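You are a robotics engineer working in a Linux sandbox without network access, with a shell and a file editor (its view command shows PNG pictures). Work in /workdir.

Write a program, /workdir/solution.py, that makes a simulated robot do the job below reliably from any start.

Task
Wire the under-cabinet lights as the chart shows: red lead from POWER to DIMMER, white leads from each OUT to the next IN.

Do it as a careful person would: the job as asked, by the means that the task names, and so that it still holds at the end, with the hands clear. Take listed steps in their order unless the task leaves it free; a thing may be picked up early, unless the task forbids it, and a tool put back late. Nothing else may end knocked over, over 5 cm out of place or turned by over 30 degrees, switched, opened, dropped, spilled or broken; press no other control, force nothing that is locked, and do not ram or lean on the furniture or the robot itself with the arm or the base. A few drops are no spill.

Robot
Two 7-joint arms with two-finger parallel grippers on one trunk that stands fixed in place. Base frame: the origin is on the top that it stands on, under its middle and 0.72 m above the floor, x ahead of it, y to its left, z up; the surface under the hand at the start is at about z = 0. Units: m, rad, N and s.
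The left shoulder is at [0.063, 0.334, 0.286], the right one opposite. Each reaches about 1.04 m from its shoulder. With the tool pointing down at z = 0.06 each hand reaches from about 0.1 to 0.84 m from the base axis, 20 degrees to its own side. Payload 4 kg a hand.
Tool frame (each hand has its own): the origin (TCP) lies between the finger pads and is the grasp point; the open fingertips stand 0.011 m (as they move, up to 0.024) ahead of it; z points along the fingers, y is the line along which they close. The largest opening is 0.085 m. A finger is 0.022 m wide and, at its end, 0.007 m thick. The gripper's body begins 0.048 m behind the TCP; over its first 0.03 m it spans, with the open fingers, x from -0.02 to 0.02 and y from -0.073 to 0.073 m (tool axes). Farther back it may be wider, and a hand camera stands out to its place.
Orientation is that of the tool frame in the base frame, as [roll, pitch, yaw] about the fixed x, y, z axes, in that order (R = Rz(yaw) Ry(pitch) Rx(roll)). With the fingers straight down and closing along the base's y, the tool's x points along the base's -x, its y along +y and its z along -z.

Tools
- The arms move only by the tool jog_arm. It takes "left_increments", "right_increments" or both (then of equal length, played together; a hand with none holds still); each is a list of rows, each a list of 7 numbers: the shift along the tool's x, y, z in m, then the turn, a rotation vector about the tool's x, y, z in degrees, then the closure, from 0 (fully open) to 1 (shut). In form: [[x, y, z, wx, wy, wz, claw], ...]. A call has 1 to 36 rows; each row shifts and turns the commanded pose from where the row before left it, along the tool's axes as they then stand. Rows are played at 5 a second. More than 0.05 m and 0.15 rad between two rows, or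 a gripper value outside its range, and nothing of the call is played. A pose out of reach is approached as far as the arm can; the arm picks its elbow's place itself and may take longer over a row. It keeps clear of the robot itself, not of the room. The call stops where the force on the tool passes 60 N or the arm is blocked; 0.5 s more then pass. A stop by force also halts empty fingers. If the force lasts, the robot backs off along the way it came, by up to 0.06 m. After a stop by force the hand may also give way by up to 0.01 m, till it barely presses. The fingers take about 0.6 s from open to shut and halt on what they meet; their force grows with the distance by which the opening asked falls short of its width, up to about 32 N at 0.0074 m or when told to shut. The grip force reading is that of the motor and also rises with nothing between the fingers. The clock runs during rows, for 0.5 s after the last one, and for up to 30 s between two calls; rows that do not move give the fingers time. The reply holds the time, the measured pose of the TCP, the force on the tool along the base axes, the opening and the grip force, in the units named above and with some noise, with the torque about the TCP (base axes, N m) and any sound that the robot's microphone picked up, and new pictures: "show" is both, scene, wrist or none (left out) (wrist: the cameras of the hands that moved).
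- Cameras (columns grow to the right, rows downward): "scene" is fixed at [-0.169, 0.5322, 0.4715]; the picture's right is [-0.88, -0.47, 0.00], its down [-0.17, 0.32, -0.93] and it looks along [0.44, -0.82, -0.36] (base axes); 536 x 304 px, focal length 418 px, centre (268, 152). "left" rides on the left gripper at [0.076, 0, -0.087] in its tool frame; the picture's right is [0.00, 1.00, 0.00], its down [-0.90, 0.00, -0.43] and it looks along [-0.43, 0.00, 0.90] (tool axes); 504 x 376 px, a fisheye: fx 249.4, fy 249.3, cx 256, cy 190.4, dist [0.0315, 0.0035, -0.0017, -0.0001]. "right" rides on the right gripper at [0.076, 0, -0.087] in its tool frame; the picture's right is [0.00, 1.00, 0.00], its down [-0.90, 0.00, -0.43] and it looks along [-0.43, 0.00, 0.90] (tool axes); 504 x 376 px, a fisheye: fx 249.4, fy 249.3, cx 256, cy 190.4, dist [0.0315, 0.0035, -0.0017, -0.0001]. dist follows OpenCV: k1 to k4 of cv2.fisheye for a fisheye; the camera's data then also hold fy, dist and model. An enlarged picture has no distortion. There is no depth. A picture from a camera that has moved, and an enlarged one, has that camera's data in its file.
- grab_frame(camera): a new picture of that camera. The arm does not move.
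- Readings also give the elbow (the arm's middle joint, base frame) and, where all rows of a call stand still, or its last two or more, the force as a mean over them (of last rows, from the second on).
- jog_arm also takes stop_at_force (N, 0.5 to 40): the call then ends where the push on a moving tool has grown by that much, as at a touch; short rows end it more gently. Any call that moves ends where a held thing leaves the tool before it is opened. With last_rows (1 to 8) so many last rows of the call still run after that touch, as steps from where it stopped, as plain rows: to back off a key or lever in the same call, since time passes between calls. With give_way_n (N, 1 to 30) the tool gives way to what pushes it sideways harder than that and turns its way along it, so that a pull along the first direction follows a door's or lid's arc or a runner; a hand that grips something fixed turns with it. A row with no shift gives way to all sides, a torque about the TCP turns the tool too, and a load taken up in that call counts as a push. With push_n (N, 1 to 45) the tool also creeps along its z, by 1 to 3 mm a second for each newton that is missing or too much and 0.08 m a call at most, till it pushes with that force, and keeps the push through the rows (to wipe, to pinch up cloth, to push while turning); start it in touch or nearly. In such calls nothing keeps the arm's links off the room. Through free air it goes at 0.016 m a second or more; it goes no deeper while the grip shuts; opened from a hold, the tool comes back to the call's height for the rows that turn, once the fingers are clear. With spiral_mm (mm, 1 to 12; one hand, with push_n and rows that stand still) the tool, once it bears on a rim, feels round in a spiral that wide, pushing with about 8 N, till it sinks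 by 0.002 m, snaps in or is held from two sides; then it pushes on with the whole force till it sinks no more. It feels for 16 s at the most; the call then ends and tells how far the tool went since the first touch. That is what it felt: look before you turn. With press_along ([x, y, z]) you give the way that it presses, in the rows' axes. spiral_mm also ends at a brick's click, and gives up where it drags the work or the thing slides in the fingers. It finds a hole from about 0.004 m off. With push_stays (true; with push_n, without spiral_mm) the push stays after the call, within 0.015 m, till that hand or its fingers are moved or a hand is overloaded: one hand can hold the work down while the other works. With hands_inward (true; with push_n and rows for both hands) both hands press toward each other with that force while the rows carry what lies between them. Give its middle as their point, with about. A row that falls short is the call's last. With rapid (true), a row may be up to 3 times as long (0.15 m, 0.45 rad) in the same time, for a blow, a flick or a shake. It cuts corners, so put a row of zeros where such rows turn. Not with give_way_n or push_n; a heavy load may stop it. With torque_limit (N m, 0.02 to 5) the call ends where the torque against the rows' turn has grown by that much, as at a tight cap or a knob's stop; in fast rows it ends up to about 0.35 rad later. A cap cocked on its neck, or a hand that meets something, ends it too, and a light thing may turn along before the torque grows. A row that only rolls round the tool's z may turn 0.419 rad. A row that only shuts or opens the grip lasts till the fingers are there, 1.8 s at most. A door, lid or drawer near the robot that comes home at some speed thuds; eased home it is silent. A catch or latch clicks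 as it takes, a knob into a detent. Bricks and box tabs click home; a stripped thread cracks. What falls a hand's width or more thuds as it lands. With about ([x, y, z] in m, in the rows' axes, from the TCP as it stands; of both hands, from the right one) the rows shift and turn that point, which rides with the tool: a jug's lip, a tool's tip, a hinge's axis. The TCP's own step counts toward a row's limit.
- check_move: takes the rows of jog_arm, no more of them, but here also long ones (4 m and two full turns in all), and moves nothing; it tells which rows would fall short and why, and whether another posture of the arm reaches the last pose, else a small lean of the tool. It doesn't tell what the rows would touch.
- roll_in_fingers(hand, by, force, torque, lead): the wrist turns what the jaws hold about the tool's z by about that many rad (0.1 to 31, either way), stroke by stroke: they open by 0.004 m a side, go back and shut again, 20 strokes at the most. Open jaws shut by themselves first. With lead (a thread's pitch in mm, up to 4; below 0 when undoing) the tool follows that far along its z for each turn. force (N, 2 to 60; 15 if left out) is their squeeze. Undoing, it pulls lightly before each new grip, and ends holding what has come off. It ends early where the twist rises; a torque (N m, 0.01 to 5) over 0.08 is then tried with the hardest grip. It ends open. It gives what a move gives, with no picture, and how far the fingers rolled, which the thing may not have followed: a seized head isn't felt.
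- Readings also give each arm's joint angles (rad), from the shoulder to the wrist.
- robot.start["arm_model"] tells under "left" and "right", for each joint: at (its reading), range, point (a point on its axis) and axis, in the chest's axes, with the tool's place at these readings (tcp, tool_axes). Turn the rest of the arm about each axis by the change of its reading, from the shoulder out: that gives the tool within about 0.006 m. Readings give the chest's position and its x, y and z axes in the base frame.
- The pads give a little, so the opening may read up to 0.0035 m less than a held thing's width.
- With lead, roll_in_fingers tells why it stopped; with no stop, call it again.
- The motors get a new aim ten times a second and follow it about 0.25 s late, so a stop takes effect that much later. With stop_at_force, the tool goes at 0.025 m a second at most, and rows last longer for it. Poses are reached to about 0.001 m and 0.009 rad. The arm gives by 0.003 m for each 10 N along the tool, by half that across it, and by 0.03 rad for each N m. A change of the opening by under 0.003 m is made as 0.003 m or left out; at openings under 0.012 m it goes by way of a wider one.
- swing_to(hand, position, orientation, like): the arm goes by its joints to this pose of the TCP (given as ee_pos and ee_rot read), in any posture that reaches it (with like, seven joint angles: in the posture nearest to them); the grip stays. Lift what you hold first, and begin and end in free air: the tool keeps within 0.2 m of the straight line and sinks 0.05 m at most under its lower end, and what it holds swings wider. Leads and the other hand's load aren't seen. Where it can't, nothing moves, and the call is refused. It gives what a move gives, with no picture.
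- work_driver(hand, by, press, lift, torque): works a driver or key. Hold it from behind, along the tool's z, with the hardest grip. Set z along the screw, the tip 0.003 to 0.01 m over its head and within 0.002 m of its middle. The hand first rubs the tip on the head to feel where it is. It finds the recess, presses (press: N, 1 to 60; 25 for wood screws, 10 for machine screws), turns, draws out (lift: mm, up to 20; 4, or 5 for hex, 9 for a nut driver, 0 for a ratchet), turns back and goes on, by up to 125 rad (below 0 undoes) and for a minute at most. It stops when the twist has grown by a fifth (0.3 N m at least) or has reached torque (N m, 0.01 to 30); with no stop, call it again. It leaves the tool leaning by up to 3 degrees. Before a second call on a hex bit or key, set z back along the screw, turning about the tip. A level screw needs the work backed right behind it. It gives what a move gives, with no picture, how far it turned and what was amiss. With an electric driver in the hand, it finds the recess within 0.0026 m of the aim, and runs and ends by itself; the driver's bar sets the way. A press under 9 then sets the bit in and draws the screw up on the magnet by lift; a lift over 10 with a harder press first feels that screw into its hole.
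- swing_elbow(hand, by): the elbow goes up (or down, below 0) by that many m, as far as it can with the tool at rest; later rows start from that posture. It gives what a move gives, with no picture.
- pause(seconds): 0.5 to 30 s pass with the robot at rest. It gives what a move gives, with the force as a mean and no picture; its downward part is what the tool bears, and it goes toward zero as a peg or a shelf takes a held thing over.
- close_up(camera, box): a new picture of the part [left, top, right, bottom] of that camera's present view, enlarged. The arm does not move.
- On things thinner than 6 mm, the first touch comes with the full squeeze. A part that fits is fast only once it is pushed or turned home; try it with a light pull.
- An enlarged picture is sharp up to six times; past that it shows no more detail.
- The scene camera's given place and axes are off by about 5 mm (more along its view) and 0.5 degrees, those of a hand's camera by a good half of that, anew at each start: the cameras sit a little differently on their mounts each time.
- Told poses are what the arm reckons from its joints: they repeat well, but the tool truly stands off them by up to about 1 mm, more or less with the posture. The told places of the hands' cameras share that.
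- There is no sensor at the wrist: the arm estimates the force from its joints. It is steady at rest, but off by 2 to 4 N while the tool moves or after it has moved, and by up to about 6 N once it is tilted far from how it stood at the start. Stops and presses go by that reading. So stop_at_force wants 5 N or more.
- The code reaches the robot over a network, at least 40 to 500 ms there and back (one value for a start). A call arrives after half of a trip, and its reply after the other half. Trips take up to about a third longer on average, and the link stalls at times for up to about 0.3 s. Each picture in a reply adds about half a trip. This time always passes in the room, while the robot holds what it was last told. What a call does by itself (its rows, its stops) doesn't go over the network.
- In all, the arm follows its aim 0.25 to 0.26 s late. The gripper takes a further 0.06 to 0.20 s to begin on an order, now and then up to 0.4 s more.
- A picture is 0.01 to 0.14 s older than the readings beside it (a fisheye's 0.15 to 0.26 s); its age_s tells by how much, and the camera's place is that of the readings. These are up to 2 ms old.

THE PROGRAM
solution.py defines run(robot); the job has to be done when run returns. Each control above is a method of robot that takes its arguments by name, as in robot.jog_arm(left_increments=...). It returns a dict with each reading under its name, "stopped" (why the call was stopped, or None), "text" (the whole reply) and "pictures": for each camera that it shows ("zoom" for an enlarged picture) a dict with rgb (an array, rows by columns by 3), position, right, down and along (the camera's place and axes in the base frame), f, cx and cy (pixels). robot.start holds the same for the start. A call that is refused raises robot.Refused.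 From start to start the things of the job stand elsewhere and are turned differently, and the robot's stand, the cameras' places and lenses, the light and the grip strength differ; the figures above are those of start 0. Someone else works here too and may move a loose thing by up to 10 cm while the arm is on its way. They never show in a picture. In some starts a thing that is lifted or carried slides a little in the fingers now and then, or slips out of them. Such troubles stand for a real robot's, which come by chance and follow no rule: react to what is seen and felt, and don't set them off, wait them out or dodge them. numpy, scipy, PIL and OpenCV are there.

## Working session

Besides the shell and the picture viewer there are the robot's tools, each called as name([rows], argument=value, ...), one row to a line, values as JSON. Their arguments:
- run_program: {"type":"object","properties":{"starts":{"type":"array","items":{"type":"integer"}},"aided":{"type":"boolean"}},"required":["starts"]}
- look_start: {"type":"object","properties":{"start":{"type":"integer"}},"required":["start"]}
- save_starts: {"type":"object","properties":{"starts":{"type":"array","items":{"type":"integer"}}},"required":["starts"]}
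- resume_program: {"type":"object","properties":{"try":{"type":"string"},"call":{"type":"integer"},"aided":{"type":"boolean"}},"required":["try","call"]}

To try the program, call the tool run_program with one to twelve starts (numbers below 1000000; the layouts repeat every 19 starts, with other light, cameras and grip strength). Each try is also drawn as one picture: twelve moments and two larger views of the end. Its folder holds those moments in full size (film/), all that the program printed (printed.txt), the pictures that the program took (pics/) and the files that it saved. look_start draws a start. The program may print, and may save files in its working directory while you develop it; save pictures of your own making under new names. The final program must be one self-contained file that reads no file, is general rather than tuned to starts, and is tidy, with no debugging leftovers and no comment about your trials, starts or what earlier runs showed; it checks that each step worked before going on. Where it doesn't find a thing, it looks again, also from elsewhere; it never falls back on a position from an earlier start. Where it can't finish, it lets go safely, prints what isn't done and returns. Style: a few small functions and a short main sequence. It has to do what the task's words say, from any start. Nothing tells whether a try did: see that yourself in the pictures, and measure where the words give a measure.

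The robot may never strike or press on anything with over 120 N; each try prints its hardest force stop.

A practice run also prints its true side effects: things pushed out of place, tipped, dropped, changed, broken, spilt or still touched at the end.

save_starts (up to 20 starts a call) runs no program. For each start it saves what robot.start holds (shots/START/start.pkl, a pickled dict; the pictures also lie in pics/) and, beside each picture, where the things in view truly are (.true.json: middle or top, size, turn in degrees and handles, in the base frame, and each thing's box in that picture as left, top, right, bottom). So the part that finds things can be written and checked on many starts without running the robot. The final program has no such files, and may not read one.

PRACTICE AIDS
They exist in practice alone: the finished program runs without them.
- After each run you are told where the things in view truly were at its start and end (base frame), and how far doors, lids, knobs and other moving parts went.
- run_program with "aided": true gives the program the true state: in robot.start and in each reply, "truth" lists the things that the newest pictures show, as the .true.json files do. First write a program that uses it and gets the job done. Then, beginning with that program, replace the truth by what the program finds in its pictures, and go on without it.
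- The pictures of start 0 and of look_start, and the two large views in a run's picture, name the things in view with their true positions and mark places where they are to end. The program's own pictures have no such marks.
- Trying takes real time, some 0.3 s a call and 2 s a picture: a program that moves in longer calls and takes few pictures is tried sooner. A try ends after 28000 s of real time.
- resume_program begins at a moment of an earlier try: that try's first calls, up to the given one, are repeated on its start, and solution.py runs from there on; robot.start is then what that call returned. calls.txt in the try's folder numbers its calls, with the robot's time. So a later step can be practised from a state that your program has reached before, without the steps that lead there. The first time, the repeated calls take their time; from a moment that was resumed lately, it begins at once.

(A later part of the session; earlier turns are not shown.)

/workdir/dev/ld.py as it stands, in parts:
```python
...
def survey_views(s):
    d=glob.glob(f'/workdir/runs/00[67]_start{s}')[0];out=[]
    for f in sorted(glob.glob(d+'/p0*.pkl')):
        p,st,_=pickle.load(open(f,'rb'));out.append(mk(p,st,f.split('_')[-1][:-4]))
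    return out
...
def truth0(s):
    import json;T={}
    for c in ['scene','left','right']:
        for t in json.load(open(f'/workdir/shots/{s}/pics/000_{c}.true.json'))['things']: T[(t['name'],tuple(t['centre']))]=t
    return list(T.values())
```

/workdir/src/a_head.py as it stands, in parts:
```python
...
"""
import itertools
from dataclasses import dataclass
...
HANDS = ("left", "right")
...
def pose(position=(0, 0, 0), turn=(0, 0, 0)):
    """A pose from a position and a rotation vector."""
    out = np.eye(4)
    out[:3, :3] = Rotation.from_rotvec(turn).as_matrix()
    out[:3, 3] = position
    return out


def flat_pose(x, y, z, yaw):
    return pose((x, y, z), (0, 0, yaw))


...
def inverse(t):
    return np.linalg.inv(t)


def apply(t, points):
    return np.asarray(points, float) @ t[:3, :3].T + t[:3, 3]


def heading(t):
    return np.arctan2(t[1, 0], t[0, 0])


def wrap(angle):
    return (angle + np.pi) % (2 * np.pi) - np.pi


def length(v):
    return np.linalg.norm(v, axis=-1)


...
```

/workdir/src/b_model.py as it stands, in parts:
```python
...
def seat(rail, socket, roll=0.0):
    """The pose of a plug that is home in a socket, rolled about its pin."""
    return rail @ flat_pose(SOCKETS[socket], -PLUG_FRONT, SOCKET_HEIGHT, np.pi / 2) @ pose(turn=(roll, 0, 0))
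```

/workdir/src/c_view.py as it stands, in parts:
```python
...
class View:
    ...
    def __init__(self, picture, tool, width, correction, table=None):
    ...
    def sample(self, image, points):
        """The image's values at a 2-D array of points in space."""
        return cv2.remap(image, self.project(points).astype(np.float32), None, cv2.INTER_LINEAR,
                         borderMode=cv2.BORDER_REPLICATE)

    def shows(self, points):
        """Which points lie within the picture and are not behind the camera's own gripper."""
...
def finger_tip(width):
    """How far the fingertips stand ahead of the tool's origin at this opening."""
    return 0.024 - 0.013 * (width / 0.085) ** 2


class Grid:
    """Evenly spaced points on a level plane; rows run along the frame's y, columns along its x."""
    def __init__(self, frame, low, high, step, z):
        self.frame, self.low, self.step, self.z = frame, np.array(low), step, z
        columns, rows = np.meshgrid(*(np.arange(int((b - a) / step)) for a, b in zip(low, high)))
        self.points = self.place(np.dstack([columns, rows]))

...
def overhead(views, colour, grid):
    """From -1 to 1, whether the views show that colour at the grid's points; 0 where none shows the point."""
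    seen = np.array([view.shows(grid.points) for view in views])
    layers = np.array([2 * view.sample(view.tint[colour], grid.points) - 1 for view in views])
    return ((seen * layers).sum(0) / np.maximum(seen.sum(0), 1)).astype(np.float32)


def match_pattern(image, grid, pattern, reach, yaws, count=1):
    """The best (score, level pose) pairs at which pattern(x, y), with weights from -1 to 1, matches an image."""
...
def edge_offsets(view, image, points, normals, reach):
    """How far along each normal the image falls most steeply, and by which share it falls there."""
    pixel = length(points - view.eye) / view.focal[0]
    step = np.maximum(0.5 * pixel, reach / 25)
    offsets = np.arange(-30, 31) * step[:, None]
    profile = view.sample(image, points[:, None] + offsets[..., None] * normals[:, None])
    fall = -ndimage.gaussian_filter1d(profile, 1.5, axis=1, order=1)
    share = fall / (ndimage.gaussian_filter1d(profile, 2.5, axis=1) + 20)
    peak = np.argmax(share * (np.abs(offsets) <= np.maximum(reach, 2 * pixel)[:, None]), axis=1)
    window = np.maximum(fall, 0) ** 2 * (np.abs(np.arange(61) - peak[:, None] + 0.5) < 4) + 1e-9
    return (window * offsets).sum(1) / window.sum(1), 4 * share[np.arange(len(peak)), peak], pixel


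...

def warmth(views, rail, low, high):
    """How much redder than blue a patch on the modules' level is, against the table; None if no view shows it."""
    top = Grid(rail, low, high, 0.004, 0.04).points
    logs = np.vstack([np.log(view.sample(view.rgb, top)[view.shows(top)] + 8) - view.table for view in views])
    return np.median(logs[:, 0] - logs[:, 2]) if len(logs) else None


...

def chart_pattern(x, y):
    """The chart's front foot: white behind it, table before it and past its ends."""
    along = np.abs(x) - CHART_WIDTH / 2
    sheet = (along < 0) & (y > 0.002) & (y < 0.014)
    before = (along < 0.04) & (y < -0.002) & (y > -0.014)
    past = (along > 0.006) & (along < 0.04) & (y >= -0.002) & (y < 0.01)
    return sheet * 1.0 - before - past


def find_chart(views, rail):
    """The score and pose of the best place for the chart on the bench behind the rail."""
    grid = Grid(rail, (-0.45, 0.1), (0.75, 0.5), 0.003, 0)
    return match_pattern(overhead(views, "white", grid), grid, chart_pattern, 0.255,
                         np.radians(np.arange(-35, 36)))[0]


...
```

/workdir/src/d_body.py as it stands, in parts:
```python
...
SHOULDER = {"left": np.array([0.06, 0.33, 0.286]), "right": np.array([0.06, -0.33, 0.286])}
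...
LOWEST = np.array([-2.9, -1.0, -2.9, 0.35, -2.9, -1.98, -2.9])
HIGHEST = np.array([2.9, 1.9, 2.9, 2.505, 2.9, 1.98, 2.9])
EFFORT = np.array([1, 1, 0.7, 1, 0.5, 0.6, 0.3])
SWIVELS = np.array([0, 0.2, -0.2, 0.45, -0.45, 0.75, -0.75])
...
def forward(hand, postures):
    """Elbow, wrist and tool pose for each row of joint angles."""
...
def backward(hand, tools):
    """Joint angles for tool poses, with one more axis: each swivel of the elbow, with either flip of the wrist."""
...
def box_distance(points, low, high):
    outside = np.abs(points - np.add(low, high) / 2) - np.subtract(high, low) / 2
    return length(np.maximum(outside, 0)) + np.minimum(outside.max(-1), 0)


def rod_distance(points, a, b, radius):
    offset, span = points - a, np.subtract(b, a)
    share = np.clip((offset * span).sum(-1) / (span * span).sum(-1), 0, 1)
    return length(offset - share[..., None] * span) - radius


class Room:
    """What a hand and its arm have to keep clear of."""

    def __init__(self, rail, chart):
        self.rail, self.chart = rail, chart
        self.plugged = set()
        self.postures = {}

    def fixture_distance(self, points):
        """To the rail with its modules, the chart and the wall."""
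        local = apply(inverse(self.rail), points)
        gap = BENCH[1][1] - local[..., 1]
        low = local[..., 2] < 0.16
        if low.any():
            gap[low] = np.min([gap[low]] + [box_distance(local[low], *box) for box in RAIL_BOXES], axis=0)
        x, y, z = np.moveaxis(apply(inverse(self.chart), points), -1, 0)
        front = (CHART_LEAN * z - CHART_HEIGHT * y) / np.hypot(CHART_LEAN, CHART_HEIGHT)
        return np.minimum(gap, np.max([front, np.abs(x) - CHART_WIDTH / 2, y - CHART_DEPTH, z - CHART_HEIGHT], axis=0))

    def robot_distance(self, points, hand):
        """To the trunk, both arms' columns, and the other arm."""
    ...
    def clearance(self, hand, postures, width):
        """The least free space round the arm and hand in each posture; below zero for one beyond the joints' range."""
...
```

View /workdir/dev/s.png

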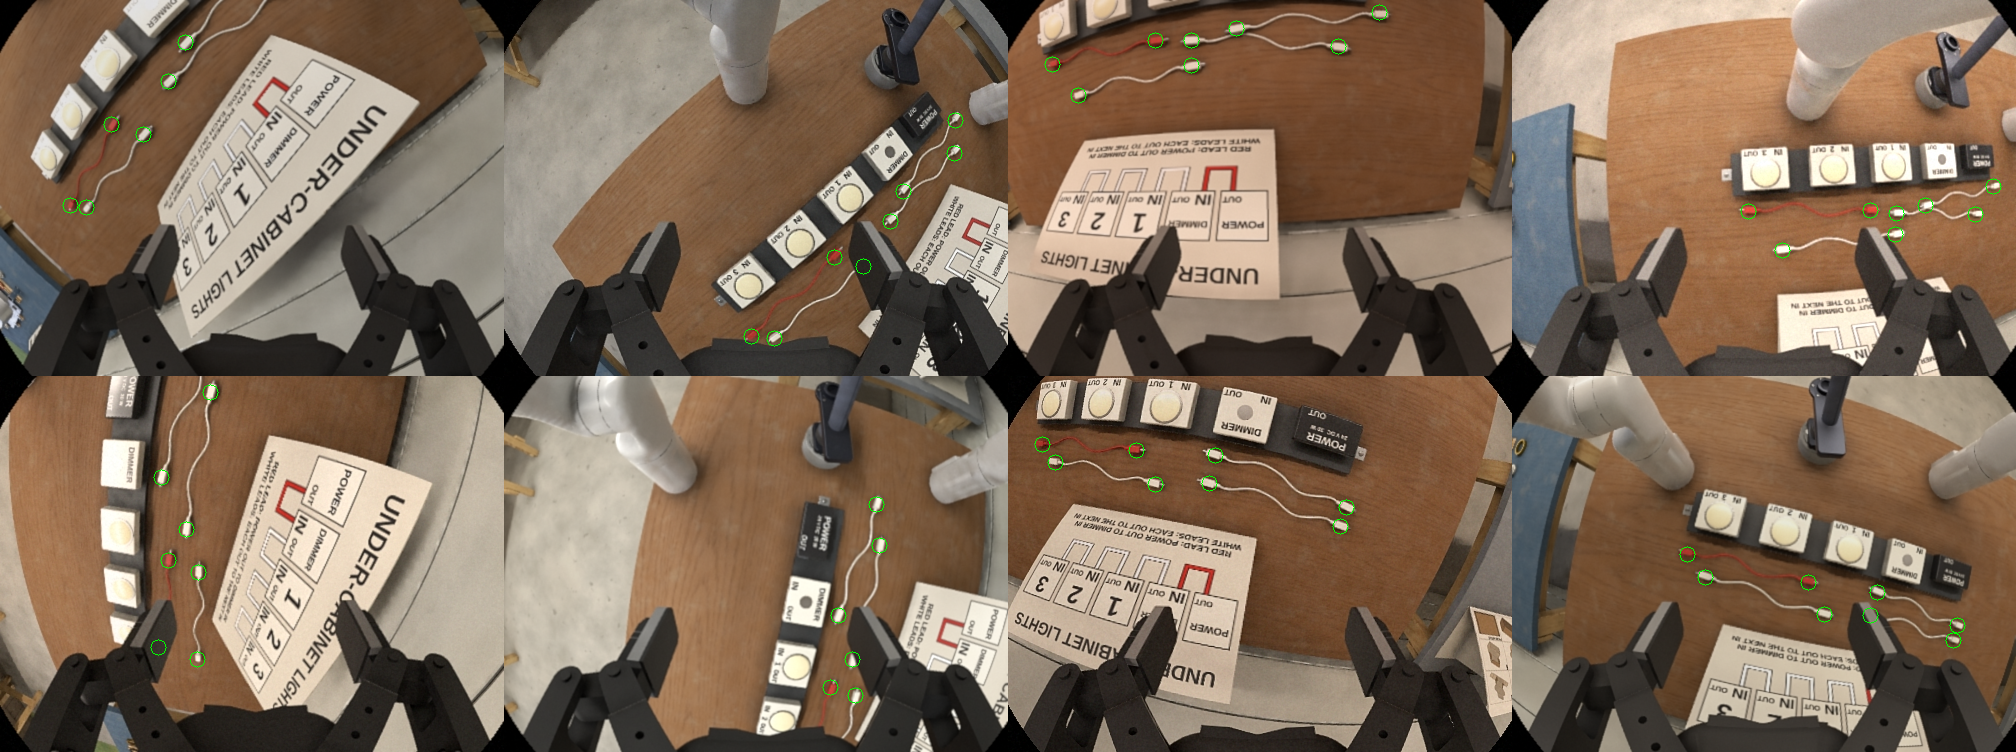

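```bash
cd /workdir && python - <<'E'
s=open('src/c_view.py').read()
a=s.index('def warmth');b=s.index('def chart_pattern')
s=s[:a]+'''def bare_share(views, grid):
    """The share of a grid's points at which the views show the table's warm colour."""
    logs = np.vstack([np.log(v.sample(v.rgb, grid.points)[v.shows(grid.points)] + 8) - v.table for v in views])
    return np.mean(logs[:, 0] - logs[:, 2] > -0.3) if len(logs) > 100 else 0.4


def find_rail(views):
    """The rail's rough pose, or None; the black power supply marks its first end."""
    grid = Grid(np.eye(4), (-0.3, -0.9), (1.2, 0.9), 0.006, 0.038)
    (score, middle), = match_pattern(overhead(views, "white", grid), grid, rail_pattern, 0.33,
                                     np.radians(np.arange(0, 180, 2)))
    choices = [middle @ flat_pose(0, 0, 0, yaw) @ pose((-1.5 * PITCH, -0.04, 0)) for yaw in (0, np.pi)]
    bare = [bare_share(views, Grid(rail, (-0.19, 0.012), (-0.08, 0.072), 0.004, 0.012)) for rail in choices]
    return choices[int(np.argmin(bare))] if score > 0.55 and min(bare) < min(0.15, max(bare) - 0.12) else None


'''+s[b:]
s=s.replace('np.arange(-35, 36)','np.arange(-30, 31)')
open('src/c_view.py','w').write(s)
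s=open('src/d_body.py').read()
s=s.replace('''    def __init__(self, rail, chart):
        self.rail, self.chart = rail, chart
        self.plugged = set()
        self.postures = {}
''','''    def __init__(self, rail, postures):
        self.rail, self.postures = rail, postures
        self.chart = None
        self.plugged = set()
''').replace('''        x, y, z = np.moveaxis''','''        if self.chart is None:
            return np.minimum(gap, box_distance(local, (-0.3, 0.17, 0), (0.6, BENCH[1][1], CHART_HEIGHT)))
        x, y, z = np.moveaxis''')
open('src/d_body.py','w').write(s)
E
cat > src/e_plan.py <<'E'


# ---------------------------------------------------------------- planning

GRIPS = [(side, np.radians(lean)) for side in (1, -1) for lean in (0, 12, 24, 32, 38, -15)]
ROLLS = np.radians([0, 12, -12, 24, -24, 36, -36])
LAYS = np.radians(np.arange(-80, 81, 16))
HOLD, AJAR, OPEN = 0.013, 0.022, 0.032
CARRY_HEIGHT, LAY_LENGTH = 0.35, 0.21


def grip_pose(side, lean):
    """The tool in the plug's frame: camera on the pin's side (1) or the lead's (-1), hand leaning over the pin.

    The fingertips end just above the table, and far enough back to leave the socket's module untouched.
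    """
    setback = max(0.002, 0.011 / np.cos(lean) + 0.012 * np.tan(lean) + 0.003 - PLUG_FRONT)
    height = 0.0012 - PLUG_HALF + 0.011 * abs(np.sin(lean))
    tips = pose((height * np.tan(lean) - setback, 0, height), (0, lean, 0))
    return tips @ np.diag([side, -side, -1.0, 1]) @ pose((0, 0, -finger_tip(HOLD)))


GRIP_POSES = np.array([grip_pose(*grip) for grip in GRIPS])
GRIP_COSTS = np.array([1.5 * lean ** 2 + 0.2 * (side < 0) for side, lean in GRIPS])


def shifted(t, by):
    """A pose moved along the base's axes."""
    return pose(by) @ t


def strain(postures):
    """How awkward postures are: twisted, stretched, or near the end of a joint's range."""
    excess = np.maximum(np.abs(postures) - (2.5, 1.4, 2.0, 2.45, 2.0, 1.8, 2.4), 0)
    return (excess @ (2, 1, 1, 4, 1, 2, 2) + 2 * np.maximum(0.8 - postures[..., 3], 0)
            + 0.1 * np.abs(postures[..., [2, 4]]).sum(-1))


def rate_ways(room, hand, ways, width):
    """For ways (..., step, 4, 4) of the tool: the postures (..., branch, step, 7) and each branch's cost."""
    postures = backward(hand, ways).swapaxes(-2, -3)
    gap = room.clearance(hand, postures, width).min(-1)
    smooth = np.abs(np.diff(postures, axis=-2)).max((-1, -2), initial=0) < 1.0
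    cost = strain(postures).max(-1) + 0.6 * np.abs(np.tile(SWIVELS, 2)) + 60 * np.maximum(0.008 - gap, 0)
    return postures, np.where((gap > 0) & smooth, cost, np.inf)


def pick_way(plug, grip):
    """The tool before the plug, round it, and lifted with it."""
    tool = plug @ grip
    return np.array([tool @ pose((0, 0, -0.07)), tool @ pose((0, 0, -0.03)), tool, shifted(tool, (0, 0, 0.06))])


def socket_way(home):
    """The plug over the module, above its place, just before the socket, and home."""
    before = home @ pose((-PIN - 0.002, 0, 0))
    return np.array([shifted(home @ pose((0.012, 0, 0)), (0, 0, 0.06)), shifted(before, (0, 0, 0.028)), before, home])


def rate_picks(room, hand, plug):
    """Postures and costs by grip and branch for taking a plug."""
    postures, cost = rate_ways(room, hand, np.array([pick_way(plug, grip) for grip in GRIP_POSES]), OPEN)
    return postures, cost + GRIP_COSTS[:, None]


def rate_puts(room, hand, socket):
    """Postures and costs by grip, roll and branch for putting a plug into a socket."""
    plugs = np.array([socket_way(seat(room.rail, socket, roll)) for roll in ROLLS])
    postures, cost = rate_ways(room, hand, plugs @ GRIP_POSES[:, None, None], 0.018)
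    return postures, cost + 1.5 * ROLLS[:, None] ** 2


def lead_turn(room, first, second, plug):
    """The turn of a lead's loose plug that takes it to its socket without a twist in the lead."""
    return np.pi * np.sign(SOCKETS[second] - SOCKETS[first]) - wrap(heading(plug) - heading(room.rail) + np.pi / 2)


def plug_turn(hand, starts, ends, grip):
    """How far a held plug turns about the vertical when the joints go straight from starts to ends."""
    postures = starts[:, None] + np.linspace(0, 1, 12)[:, None] * (ends - starts)[:, None]
    plugs = forward(hand, postures.reshape(-1, 7))[2] @ inverse(grip)
    return wrap(np.diff(np.arctan2(plugs[:, 1, 0], plugs[:, 0, 0]).reshape(-1, 12))).sum(1)


@dataclass
class Plan:
    """How one plug gets into one socket."""
    cost: float
    hand: str
    plug: np.ndarray
    grip: np.ndarray
    pick: np.ndarray
    socket: str
    roll: float
    put: np.ndarray
    lay: np.ndarray = ()


def second_plans(room, puts, plug, first, second):
    """Plans, best first, for the loose plug of a lead whose other plug is in the socket first."""
    plans, wanted = [], lead_turn(room, first, second, plug)
    for hand in HANDS:
        picks, pick_cost = rate_picks(room, hand, plug)
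        postures, put_cost = puts[hand, second]
        for g, grip in enumerate(GRIP_POSES):
            cost = pick_cost[g][:, None, None] + put_cost[g]
            a, r, b = np.nonzero(cost < min(cost.min() + 1.5, 1e3))
            if len(a):
                starts, ends = picks[g, a, -1], postures[g, r, b, 0]
                twisted = np.abs(plug_turn(hand, starts, ends, grip) - wanted) > np.pi
                total = cost[a, r, b] + 2.0 * twisted + 0.3 * length((ends - starts) * EFFORT)
                plans += [Plan(total[k], hand, plug, grip, picks[g, a[k], 0], second, ROLLS[r[k]], ends[k])
                          for k in np.argsort(total)[:2]]
    return sorted(plans, key=lambda plan: plan.cost)


def laid_plug(room, socket, angle):
    """Where the trailing plug comes to lie when its lead is laid out from a socket at this angle to straight out."""
    return room.rail @ flat_pose(SOCKETS[socket], -0.03, PLUG_HALF, angle - np.pi / 2) @ pose((LAY_LENGTH, 0, 0))


def rate_lays(room, puts, first, second):
    """For each angle of laying, the cost of fetching the trailing plug from there."""
    costs = np.full(len(LAYS), np.inf)
    for k, angle in enumerate(LAYS):
        plug = laid_plug(room, first, angle)
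        line = apply(plug, np.linspace((-LAY_LENGTH + 0.02, 0, 0.01), (0.03, 0, 0.01), 12))
        gaps = room.robot_distance(line, "left")
        if gaps.min() > 0.003 and gaps[-2] > 0.04:
            plans = second_plans(room, puts, plug, first, second)
            costs[k] = plans[0].cost + 20 * max(0.1 - gaps[-2], 0) + 0.3 * angle ** 2 if plans else np.inf
    return costs


def crowding(room, first, plugged):
    """For each angle of laying, the cost of the trailing plug landing near the loop of a finished lead."""
    places = apply(inverse(room.rail), [laid_plug(room, first, angle)[:3, 3] for angle in LAYS])
    loops = [((SOCKETS[a] - 0.01, -0.14, 0), (SOCKETS[b] + 0.01, 0, 0.05)) for _, a, b in WIRING if a in plugged]
    return sum(40 * np.clip(0.06 - box_distance(places, *loop), 0, 0.08) for loop in loops)


def lay_way(room, socket, angle, roll):
    """The held plug on its way down, so that the trailing plug lands at its place and tips away from the socket."""
    hover = socket_way(seat(room.rail, socket, roll))[0]
    out = (laid_plug(room, socket, angle)[:3, 3] + 0.04 * room.rail[:3, 1] - hover[:3, 3]) * (1, 1, 0)
    steps = ((1, CARRY_HEIGHT), (0.95, 0.26), (0.5, 0.185), (0, hover[2, 3]))
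    return np.array([shifted(hover, share * out + (0, 0, z - hover[2, 3])) for share, z in steps])


def first_plans(room, puts, lays, plugs, sockets):
    """Plans, best first, for taking one of the (cost, plug) pairs of loose leads to one of two sockets."""
    plans = []
    for hand in HANDS:
        rated = [rate_picks(room, hand, plug) for _, plug in plugs]
        picks = np.array([postures for postures, _ in rated])
        pick_cost = np.array([cost + extra for (_, cost), (extra, _) in zip(rated, plugs)])
        for socket in sockets:
            put_cost, lay_cost = puts[hand, socket][1], lays[socket] + crowding(room, socket, room.plugged)
            rough = pick_cost.min((0, 2))[:, None] + put_cost.min(2)
            for g, r in zip(*np.unravel_index(np.argsort(rough, axis=None)[:16], rough.shape)):
                if np.isfinite(rough[g, r] + lay_cost.min()):
                    ways = np.array([lay_way(room, socket, angle, ROLLS[r]) for angle in LAYS]) @ GRIP_POSES[g]
                    postures, way_cost = rate_ways(room, hand, ways, HOLD)
                    cost = 0.3 * way_cost + lay_cost[:, None] + put_cost[g, r]
                    d, b = np.unravel_index(cost.argmin(), cost.shape)
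                    p, a = np.unravel_index(pick_cost[:, g].argmin(), pick_cost[:, g].shape)
                    plans.append(Plan(cost[d, b] + pick_cost[p, g, a], hand, plugs[p][1], GRIP_POSES[g], picks[p, g, a, 0],
                                      socket, ROLLS[r], postures[d, b, -1], postures[d, b, :-1]))
    return sorted((plan for plan in plans if np.isfinite(plan.cost)), key=lambda plan: plan.cost)


def wiring_order(room, puts, lays):
    """The red lead first, then the white ones in the order that leaves the most room for laying each."""
    def cost(order):
        return sum(min(min(1e3, min(puts[hand, socket][1].min() for hand in HANDS)
                           + (lays[socket] + crowding(room, socket, {done[1] for done in order[:k]})).min())
                       for socket in lead[1:]) for k, lead in enumerate(order))
    return min(([WIRING[0], *whites] for whites in itertools.permutations(WIRING[1:])), key=cost)


def parking(room, hand):
    """A high, folded posture that points away from the work."""
    postures = np.array([(turn, 0.1, 0, 1.05, 0, 1.95, 0) for turn in np.arange(-2.8, 2.81, 0.1)])
    tips = forward(hand, postures)[2][:, :3, 3]
    other = SHOULDER[HANDS[hand == "left"]]
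    away = np.min([rod_distance(tips, other, apply(room.rail, (u, 0, 0.4)), 0) for u in (-0.3, 0, 0.25, 0.5)], axis=0)
    free = room.fixture_distance(tips) > 0.15
    return postures[np.argmax(np.where(free, np.minimum(away, 0.55) - 0.02 * np.abs(postures[:, 0]), -1))]


def route(allowed, start, goal, rng):
    """Postures that lead from start to goal with at most two stops between, all allowed on the way; or None."""
    def free(a, b):
        return allowed(np.linspace(a, b, int(np.abs(b - a).max() / 0.04) + 2)).all()

    if free(start, goal):
        return [goal]
    stops = start + rng.random((2500, 1)) * (goal - start) + rng.normal(size=(2500, 7)) * rng.uniform(0.05, 0.8, (2500, 1))
    stops = np.clip(stops, LOWEST + 0.02, HIGHEST - 0.02)
    stops = stops[allowed(stops)][:150]
    outward = functools.cache(lambda i: free(start, stops[i]))
    inward = functools.cache(lambda i: free(stops[i], goal))
    cost = (length((stops - start) * EFFORT)[:, None] + length((stops[:, None] - stops) * EFFORT)
            + length((stops - goal) * EFFORT) + 0.3 * (1 - np.eye(len(stops))))
    pairs = (pair for pair in zip(*np.unravel_index(np.argsort(cost, axis=None), cost.shape))
             if outward(pair[0]) and inward(pair[1]))
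    for i, j in itertools.islice(pairs, 150):
        if free(stops[i], stops[j]):
            return [stops[i], goal] if i == j else [stops[i], stops[j], goal]
    return None
E
sed -i 's/^import itertools/import functools\nimport itertools/' src/a_head.py
cat > dev/t15.py <<'E'
exec(open('/workdir/dev/ld.py').read())
import time
rails=pickle.load(open('dev/rails.pkl','rb'));charts,plugs=pickle.load(open('dev/things.pkl','rb'))
def desc(p):
    g=int(np.argmin(np.abs(GRIP_POSES-p.grip).sum((1,2))))
    return f"{p.cost:.1f} {p.hand[0]} {p.socket} side{GRIPS[g][0]} lean{np.degrees(GRIPS[g][1]):.0f} roll{np.degrees(p.roll):.0f}"
for s in map(int,sys.argv[1:]):
    t=time.time()
    st=pickle.load(open(f'shots/{s}/start.pkl','rb'))
    room=Room(rails[s],{h:np.array(st[h+'_joint angles']) for h in HANDS})
    ct=[x for x in truth0(s) if 'chart' in x['name']][0]
    room.chart=charts[s] if s not in(14,15) else flat_pose(*ct['centre'][:2],0,np.radians(ct['yaw']))@pose((0,-0.097,0))
    room.postures={h:parking(room,h) for h in HANDS}
    puts={(h,k):rate_puts(room,h,k) for h in HANDS for k in SOCKETS}
    lays={a:rate_lays(room,puts,a,b) for _,x,y in WIRING for a,b in((x,y),(y,x))}
    order=wiring_order(room,puts,lays)
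    print('==',s,'rail ok',find_rail(survey_views(s)) is not None and length(find_rail(survey_views(s))[:3,3]-rails[s][:3,3])<0.02,'park',[round(room.postures[h][0],1) for h in HANDS],'put',[[round(float(puts[h,k][1].min()),1) for h in HANDS] for k in SOCKETS],round(time.time()-t,1))
    for col,a,b in order:
        P=first_plans(room,puts,lays,[(0,p) for _,p,c in plugs[s] if c==col],(a,b))
        if not P: print('   none',a,b);continue
        p=P[0];o=a if p.socket==b else b
        tip=(forward(p.hand,p.lay[0])[2][0]@inverse(p.grip))[:3,3]-0.04*room.rail[:3,1]
        d=int(np.argmin([length(laid_plug(room,p.socket,x)[:2,3]-tip[:2]) for x in LAYS]))
        B=laid_plug(room,p.socket,LAYS[d]);q=second_plans(room,puts,B,p.socket,o)[0]
        print('  ',desc(p),'lay',round(np.degrees(LAYS[d])),apply(inverse(room.rail),B[:3,3])[:2].round(2),'|',desc(q))
        room.plugged|={a,b}
    print('   t',round(time.time()-t,1))
E
python dev/t15.py 0 1 2 6 8 12 17 7
```

```text
== 0 rail ok True park [np.float64(-1.5), np.float64(-2.8)] put [[0.4, 0.4], [0.3, 0.4], [0.3, 0.4], [0.3, 0.4], [0.3, 0.4], [0.4, 0.4], [0.5, 0.4], [0.7, 0.4]] 7.0
   2.1 l DIMMER IN side-1 lean0 roll0 lay 16 [ 0.03 -0.23] | 1.3 r POWER OUT side1 lean12 roll0
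   2.6 l 1 OUT side1 lean12 roll0 lay -32 [ 0.05 -0.21] | 1.8 l 2 IN side1 lean24 roll0
   1.7 l DIMMER OUT side1 lean0 roll-12 lay 32 [ 0.14 -0.21] | 0.9 l 1 IN side1 lean0 roll0
   2.9 r 2 OUT side1 lean24 roll24 lay 48 [ 0.45 -0.17] | 1.4 r 3 IN side1 lean12 roll24
   t 13.0
== 1 rail ok True park [np.float64(-2.0), np.float64(-2.8)] put [[0.4, 0.3], [0.3, 0.4], [0.3, 0.4], [0.3, 0.4], [0.3, 0.4], [0.5, 0.4], [0.7, 0.4], [0.8, 0.4]] 7.3
   2.0 l POWER OUT side-1 lean0 roll0 lay 64 [ 0.08 -0.12] | 0.8 l DIMMER IN side1 lean0 roll0
   1.4 l DIMMER OUT side1 lean0 roll0 lay 16 [ 0.08 -0.23] | 0.9 l 1 IN side1 lean0 roll0
   2.9 l 1 OUT side1 lean0 roll-12 lay -32 [ 0.05 -0.21] | 2.1 l 2 IN side1 lean0 roll-36
   2.8 r 2 OUT side1 lean24 roll24 lay 48 [ 0.45 -0.17] | 1.4 r 3 IN side1 lean12 roll24
   t 13.7
== 2 rail ok True park [np.float64(-1.7), np.float64(-2.8)] put [[0.3, 0.3], [0.3, 0.4], [0.3, 0.4], [0.3, 0.4], [0.4, 0.4], [0.5, 0.4], [1.1, 0.4], [1.5, 0.4]] 7.0
   1.8 r POWER OUT side1 lean0 roll0 lay 48 [ 0.04 -0.17] | 0.8 l DIMMER IN side1 lean0 roll0
   1.6 l DIMMER OUT side1 lean0 roll0 lay 16 [ 0.08 -0.23] | 1.0 l 1 IN side1 lean0 roll-12
   3.7 r 1 OUT side1 lean38 roll0 lay 80 [ 0.37 -0.07] | 1.8 r 2 IN side1 lean38 roll0
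   2.5 r 2 OUT side1 lean12 roll24 lay 32 [ 0.41 -0.21] | 1.3 r 3 IN side1 lean12 roll12
   t 12.7
== 6 rail ok True park [np.float64(-2.3), np.float64(-2.8)] put [[0.4, 0.3], [0.3, 0.4], [0.3, 0.4], [0.3, 0.4], [0.3, 0.4], [inf, inf], [inf, inf], [1.2, 0.5]] 6.6
   1.9 l DIMMER IN side-1 lean0 roll0 lay -48 [-0.18 -0.17] | 0.8 r POWER OUT side1 lean0 roll0
   1.6 l DIMMER OUT side1 lean0 roll0 lay 32 [ 0.14 -0.21] | 0.9 l 1 IN side1 lean0 roll0
   none 1 OUT 2 IN
   none 2 OUT 3 IN
   t 10.8
== 8 rail ok True park [np.float64(-1.2), np.float64(2.8)] put [[0.3, 0.9], [0.3, 0.4], [0.3, 0.3], [0.3, 0.3], [0.3, 0.3], [0.4, 0.3], [0.4, 0.3], [0.3, 0.3]] 14.8
   1.5 l DIMMER IN side1 lean0 roll0 lay -16 [-0.08 -0.23] | 0.8 l POWER OUT side1 lean0 roll0
   1.8 l 3 IN side1 lean12 roll0 lay -48 [ 0.22 -0.17] | 0.8 r 2 OUT side1 lean0 roll-12
   1.6 l 2 IN side1 lean0 roll0 lay -16 [ 0.19 -0.23] | 0.9 r 1 OUT side1 lean-15 roll0
   1.5 l 1 IN side1 lean0 roll0 lay -32 [-0.   -0.21] | 0.8 l DIMMER OUT side1 lean0 roll0
   t 21.6
== 12 rail ok True park [np.float64(2.8), np.float64(-1.0)] put [[0.3, 0.4], [0.3, 0.3], [0.3, 0.3], [0.3, 0.3], [0.3, 0.3], [0.4, 0.3], [0.6, 0.3], [0.9, 0.4]] 14.5
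   1.7 r POWER OUT side-1 lean0 roll0 lay -16 [-0.17 -0.23] | 0.9 l DIMMER IN side1 lean0 roll12
   1.5 r DIMMER OUT side1 lean12 roll0 lay 32 [ 0.14 -0.21] | 0.8 r 1 IN side1 lean0 roll0
   1.4 r 1 OUT side1 lean0 roll0 lay 16 [ 0.22 -0.23] | 0.8 r 2 IN side1 lean0 roll0
   1.6 r 2 OUT side1 lean0 roll-12 lay 0 [ 0.3  -0.24] | 0.9 r 3 IN side1 lean-15 roll-12
   t 21.0
== 17 rail ok True park [np.float64(-2.8), np.float64(-2.0)] put [[0.4, 0.3], [0.4, 0.3], [0.4, 0.3], [0.4, 0.3], [0.4, 0.3], [0.3, 0.4], [0.3, 0.4], [0.3, 0.5]] 8.3
   1.8 r DIMMER IN side1 lean0 roll0 lay 32 [ 0.08 -0.21] | 1.0 r POWER OUT side1 lean0 roll12
   1.6 l 2 IN side1 lean0 roll0 lay -48 [ 0.09 -0.17] | 0.8 r 1 OUT side1 lean0 roll0
   1.4 l 1 IN side1 lean0 roll0 lay -16 [ 0.05 -0.23] | 0.8 r DIMMER OUT side1 lean0 roll0
   1.7 l 2 OUT side1 lean0 roll0 lay 32 [ 0.41 -0.21] | 1.0 l 3 IN side1 lean-15 roll0
   t 15.4
== 7 rail ok True park [np.float64(-1.6), np.float64(-1.7)] put [[0.9, inf], [0.3, 0.3], [0.3, 0.3], [0.3, 0.3], [0.3, 0.3], [0.3, 0.3], [0.3, 0.4], [0.6, 0.3]] 10.0
   2.5 r DIMMER IN side1 lean0 roll0 lay 0 [-0.03 -0.24] | 1.8 l POWER OUT side-1 lean0 roll36
   1.6 r DIMMER OUT side1 lean0 roll0 lay -16 [-0.03 -0.23] | 0.8 l 1 IN side1 lean0 roll0
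   1.6 r 1 OUT side1 lean12 roll0 lay 32 [ 0.27 -0.21] | 0.8 l 2 IN side1 lean-15 roll0
   1.8 r 2 OUT side1 lean0 roll0 lay 32 [ 0.41 -0.21] | 1.0 r 3 IN side1 lean0 roll0
   t 16.3
```

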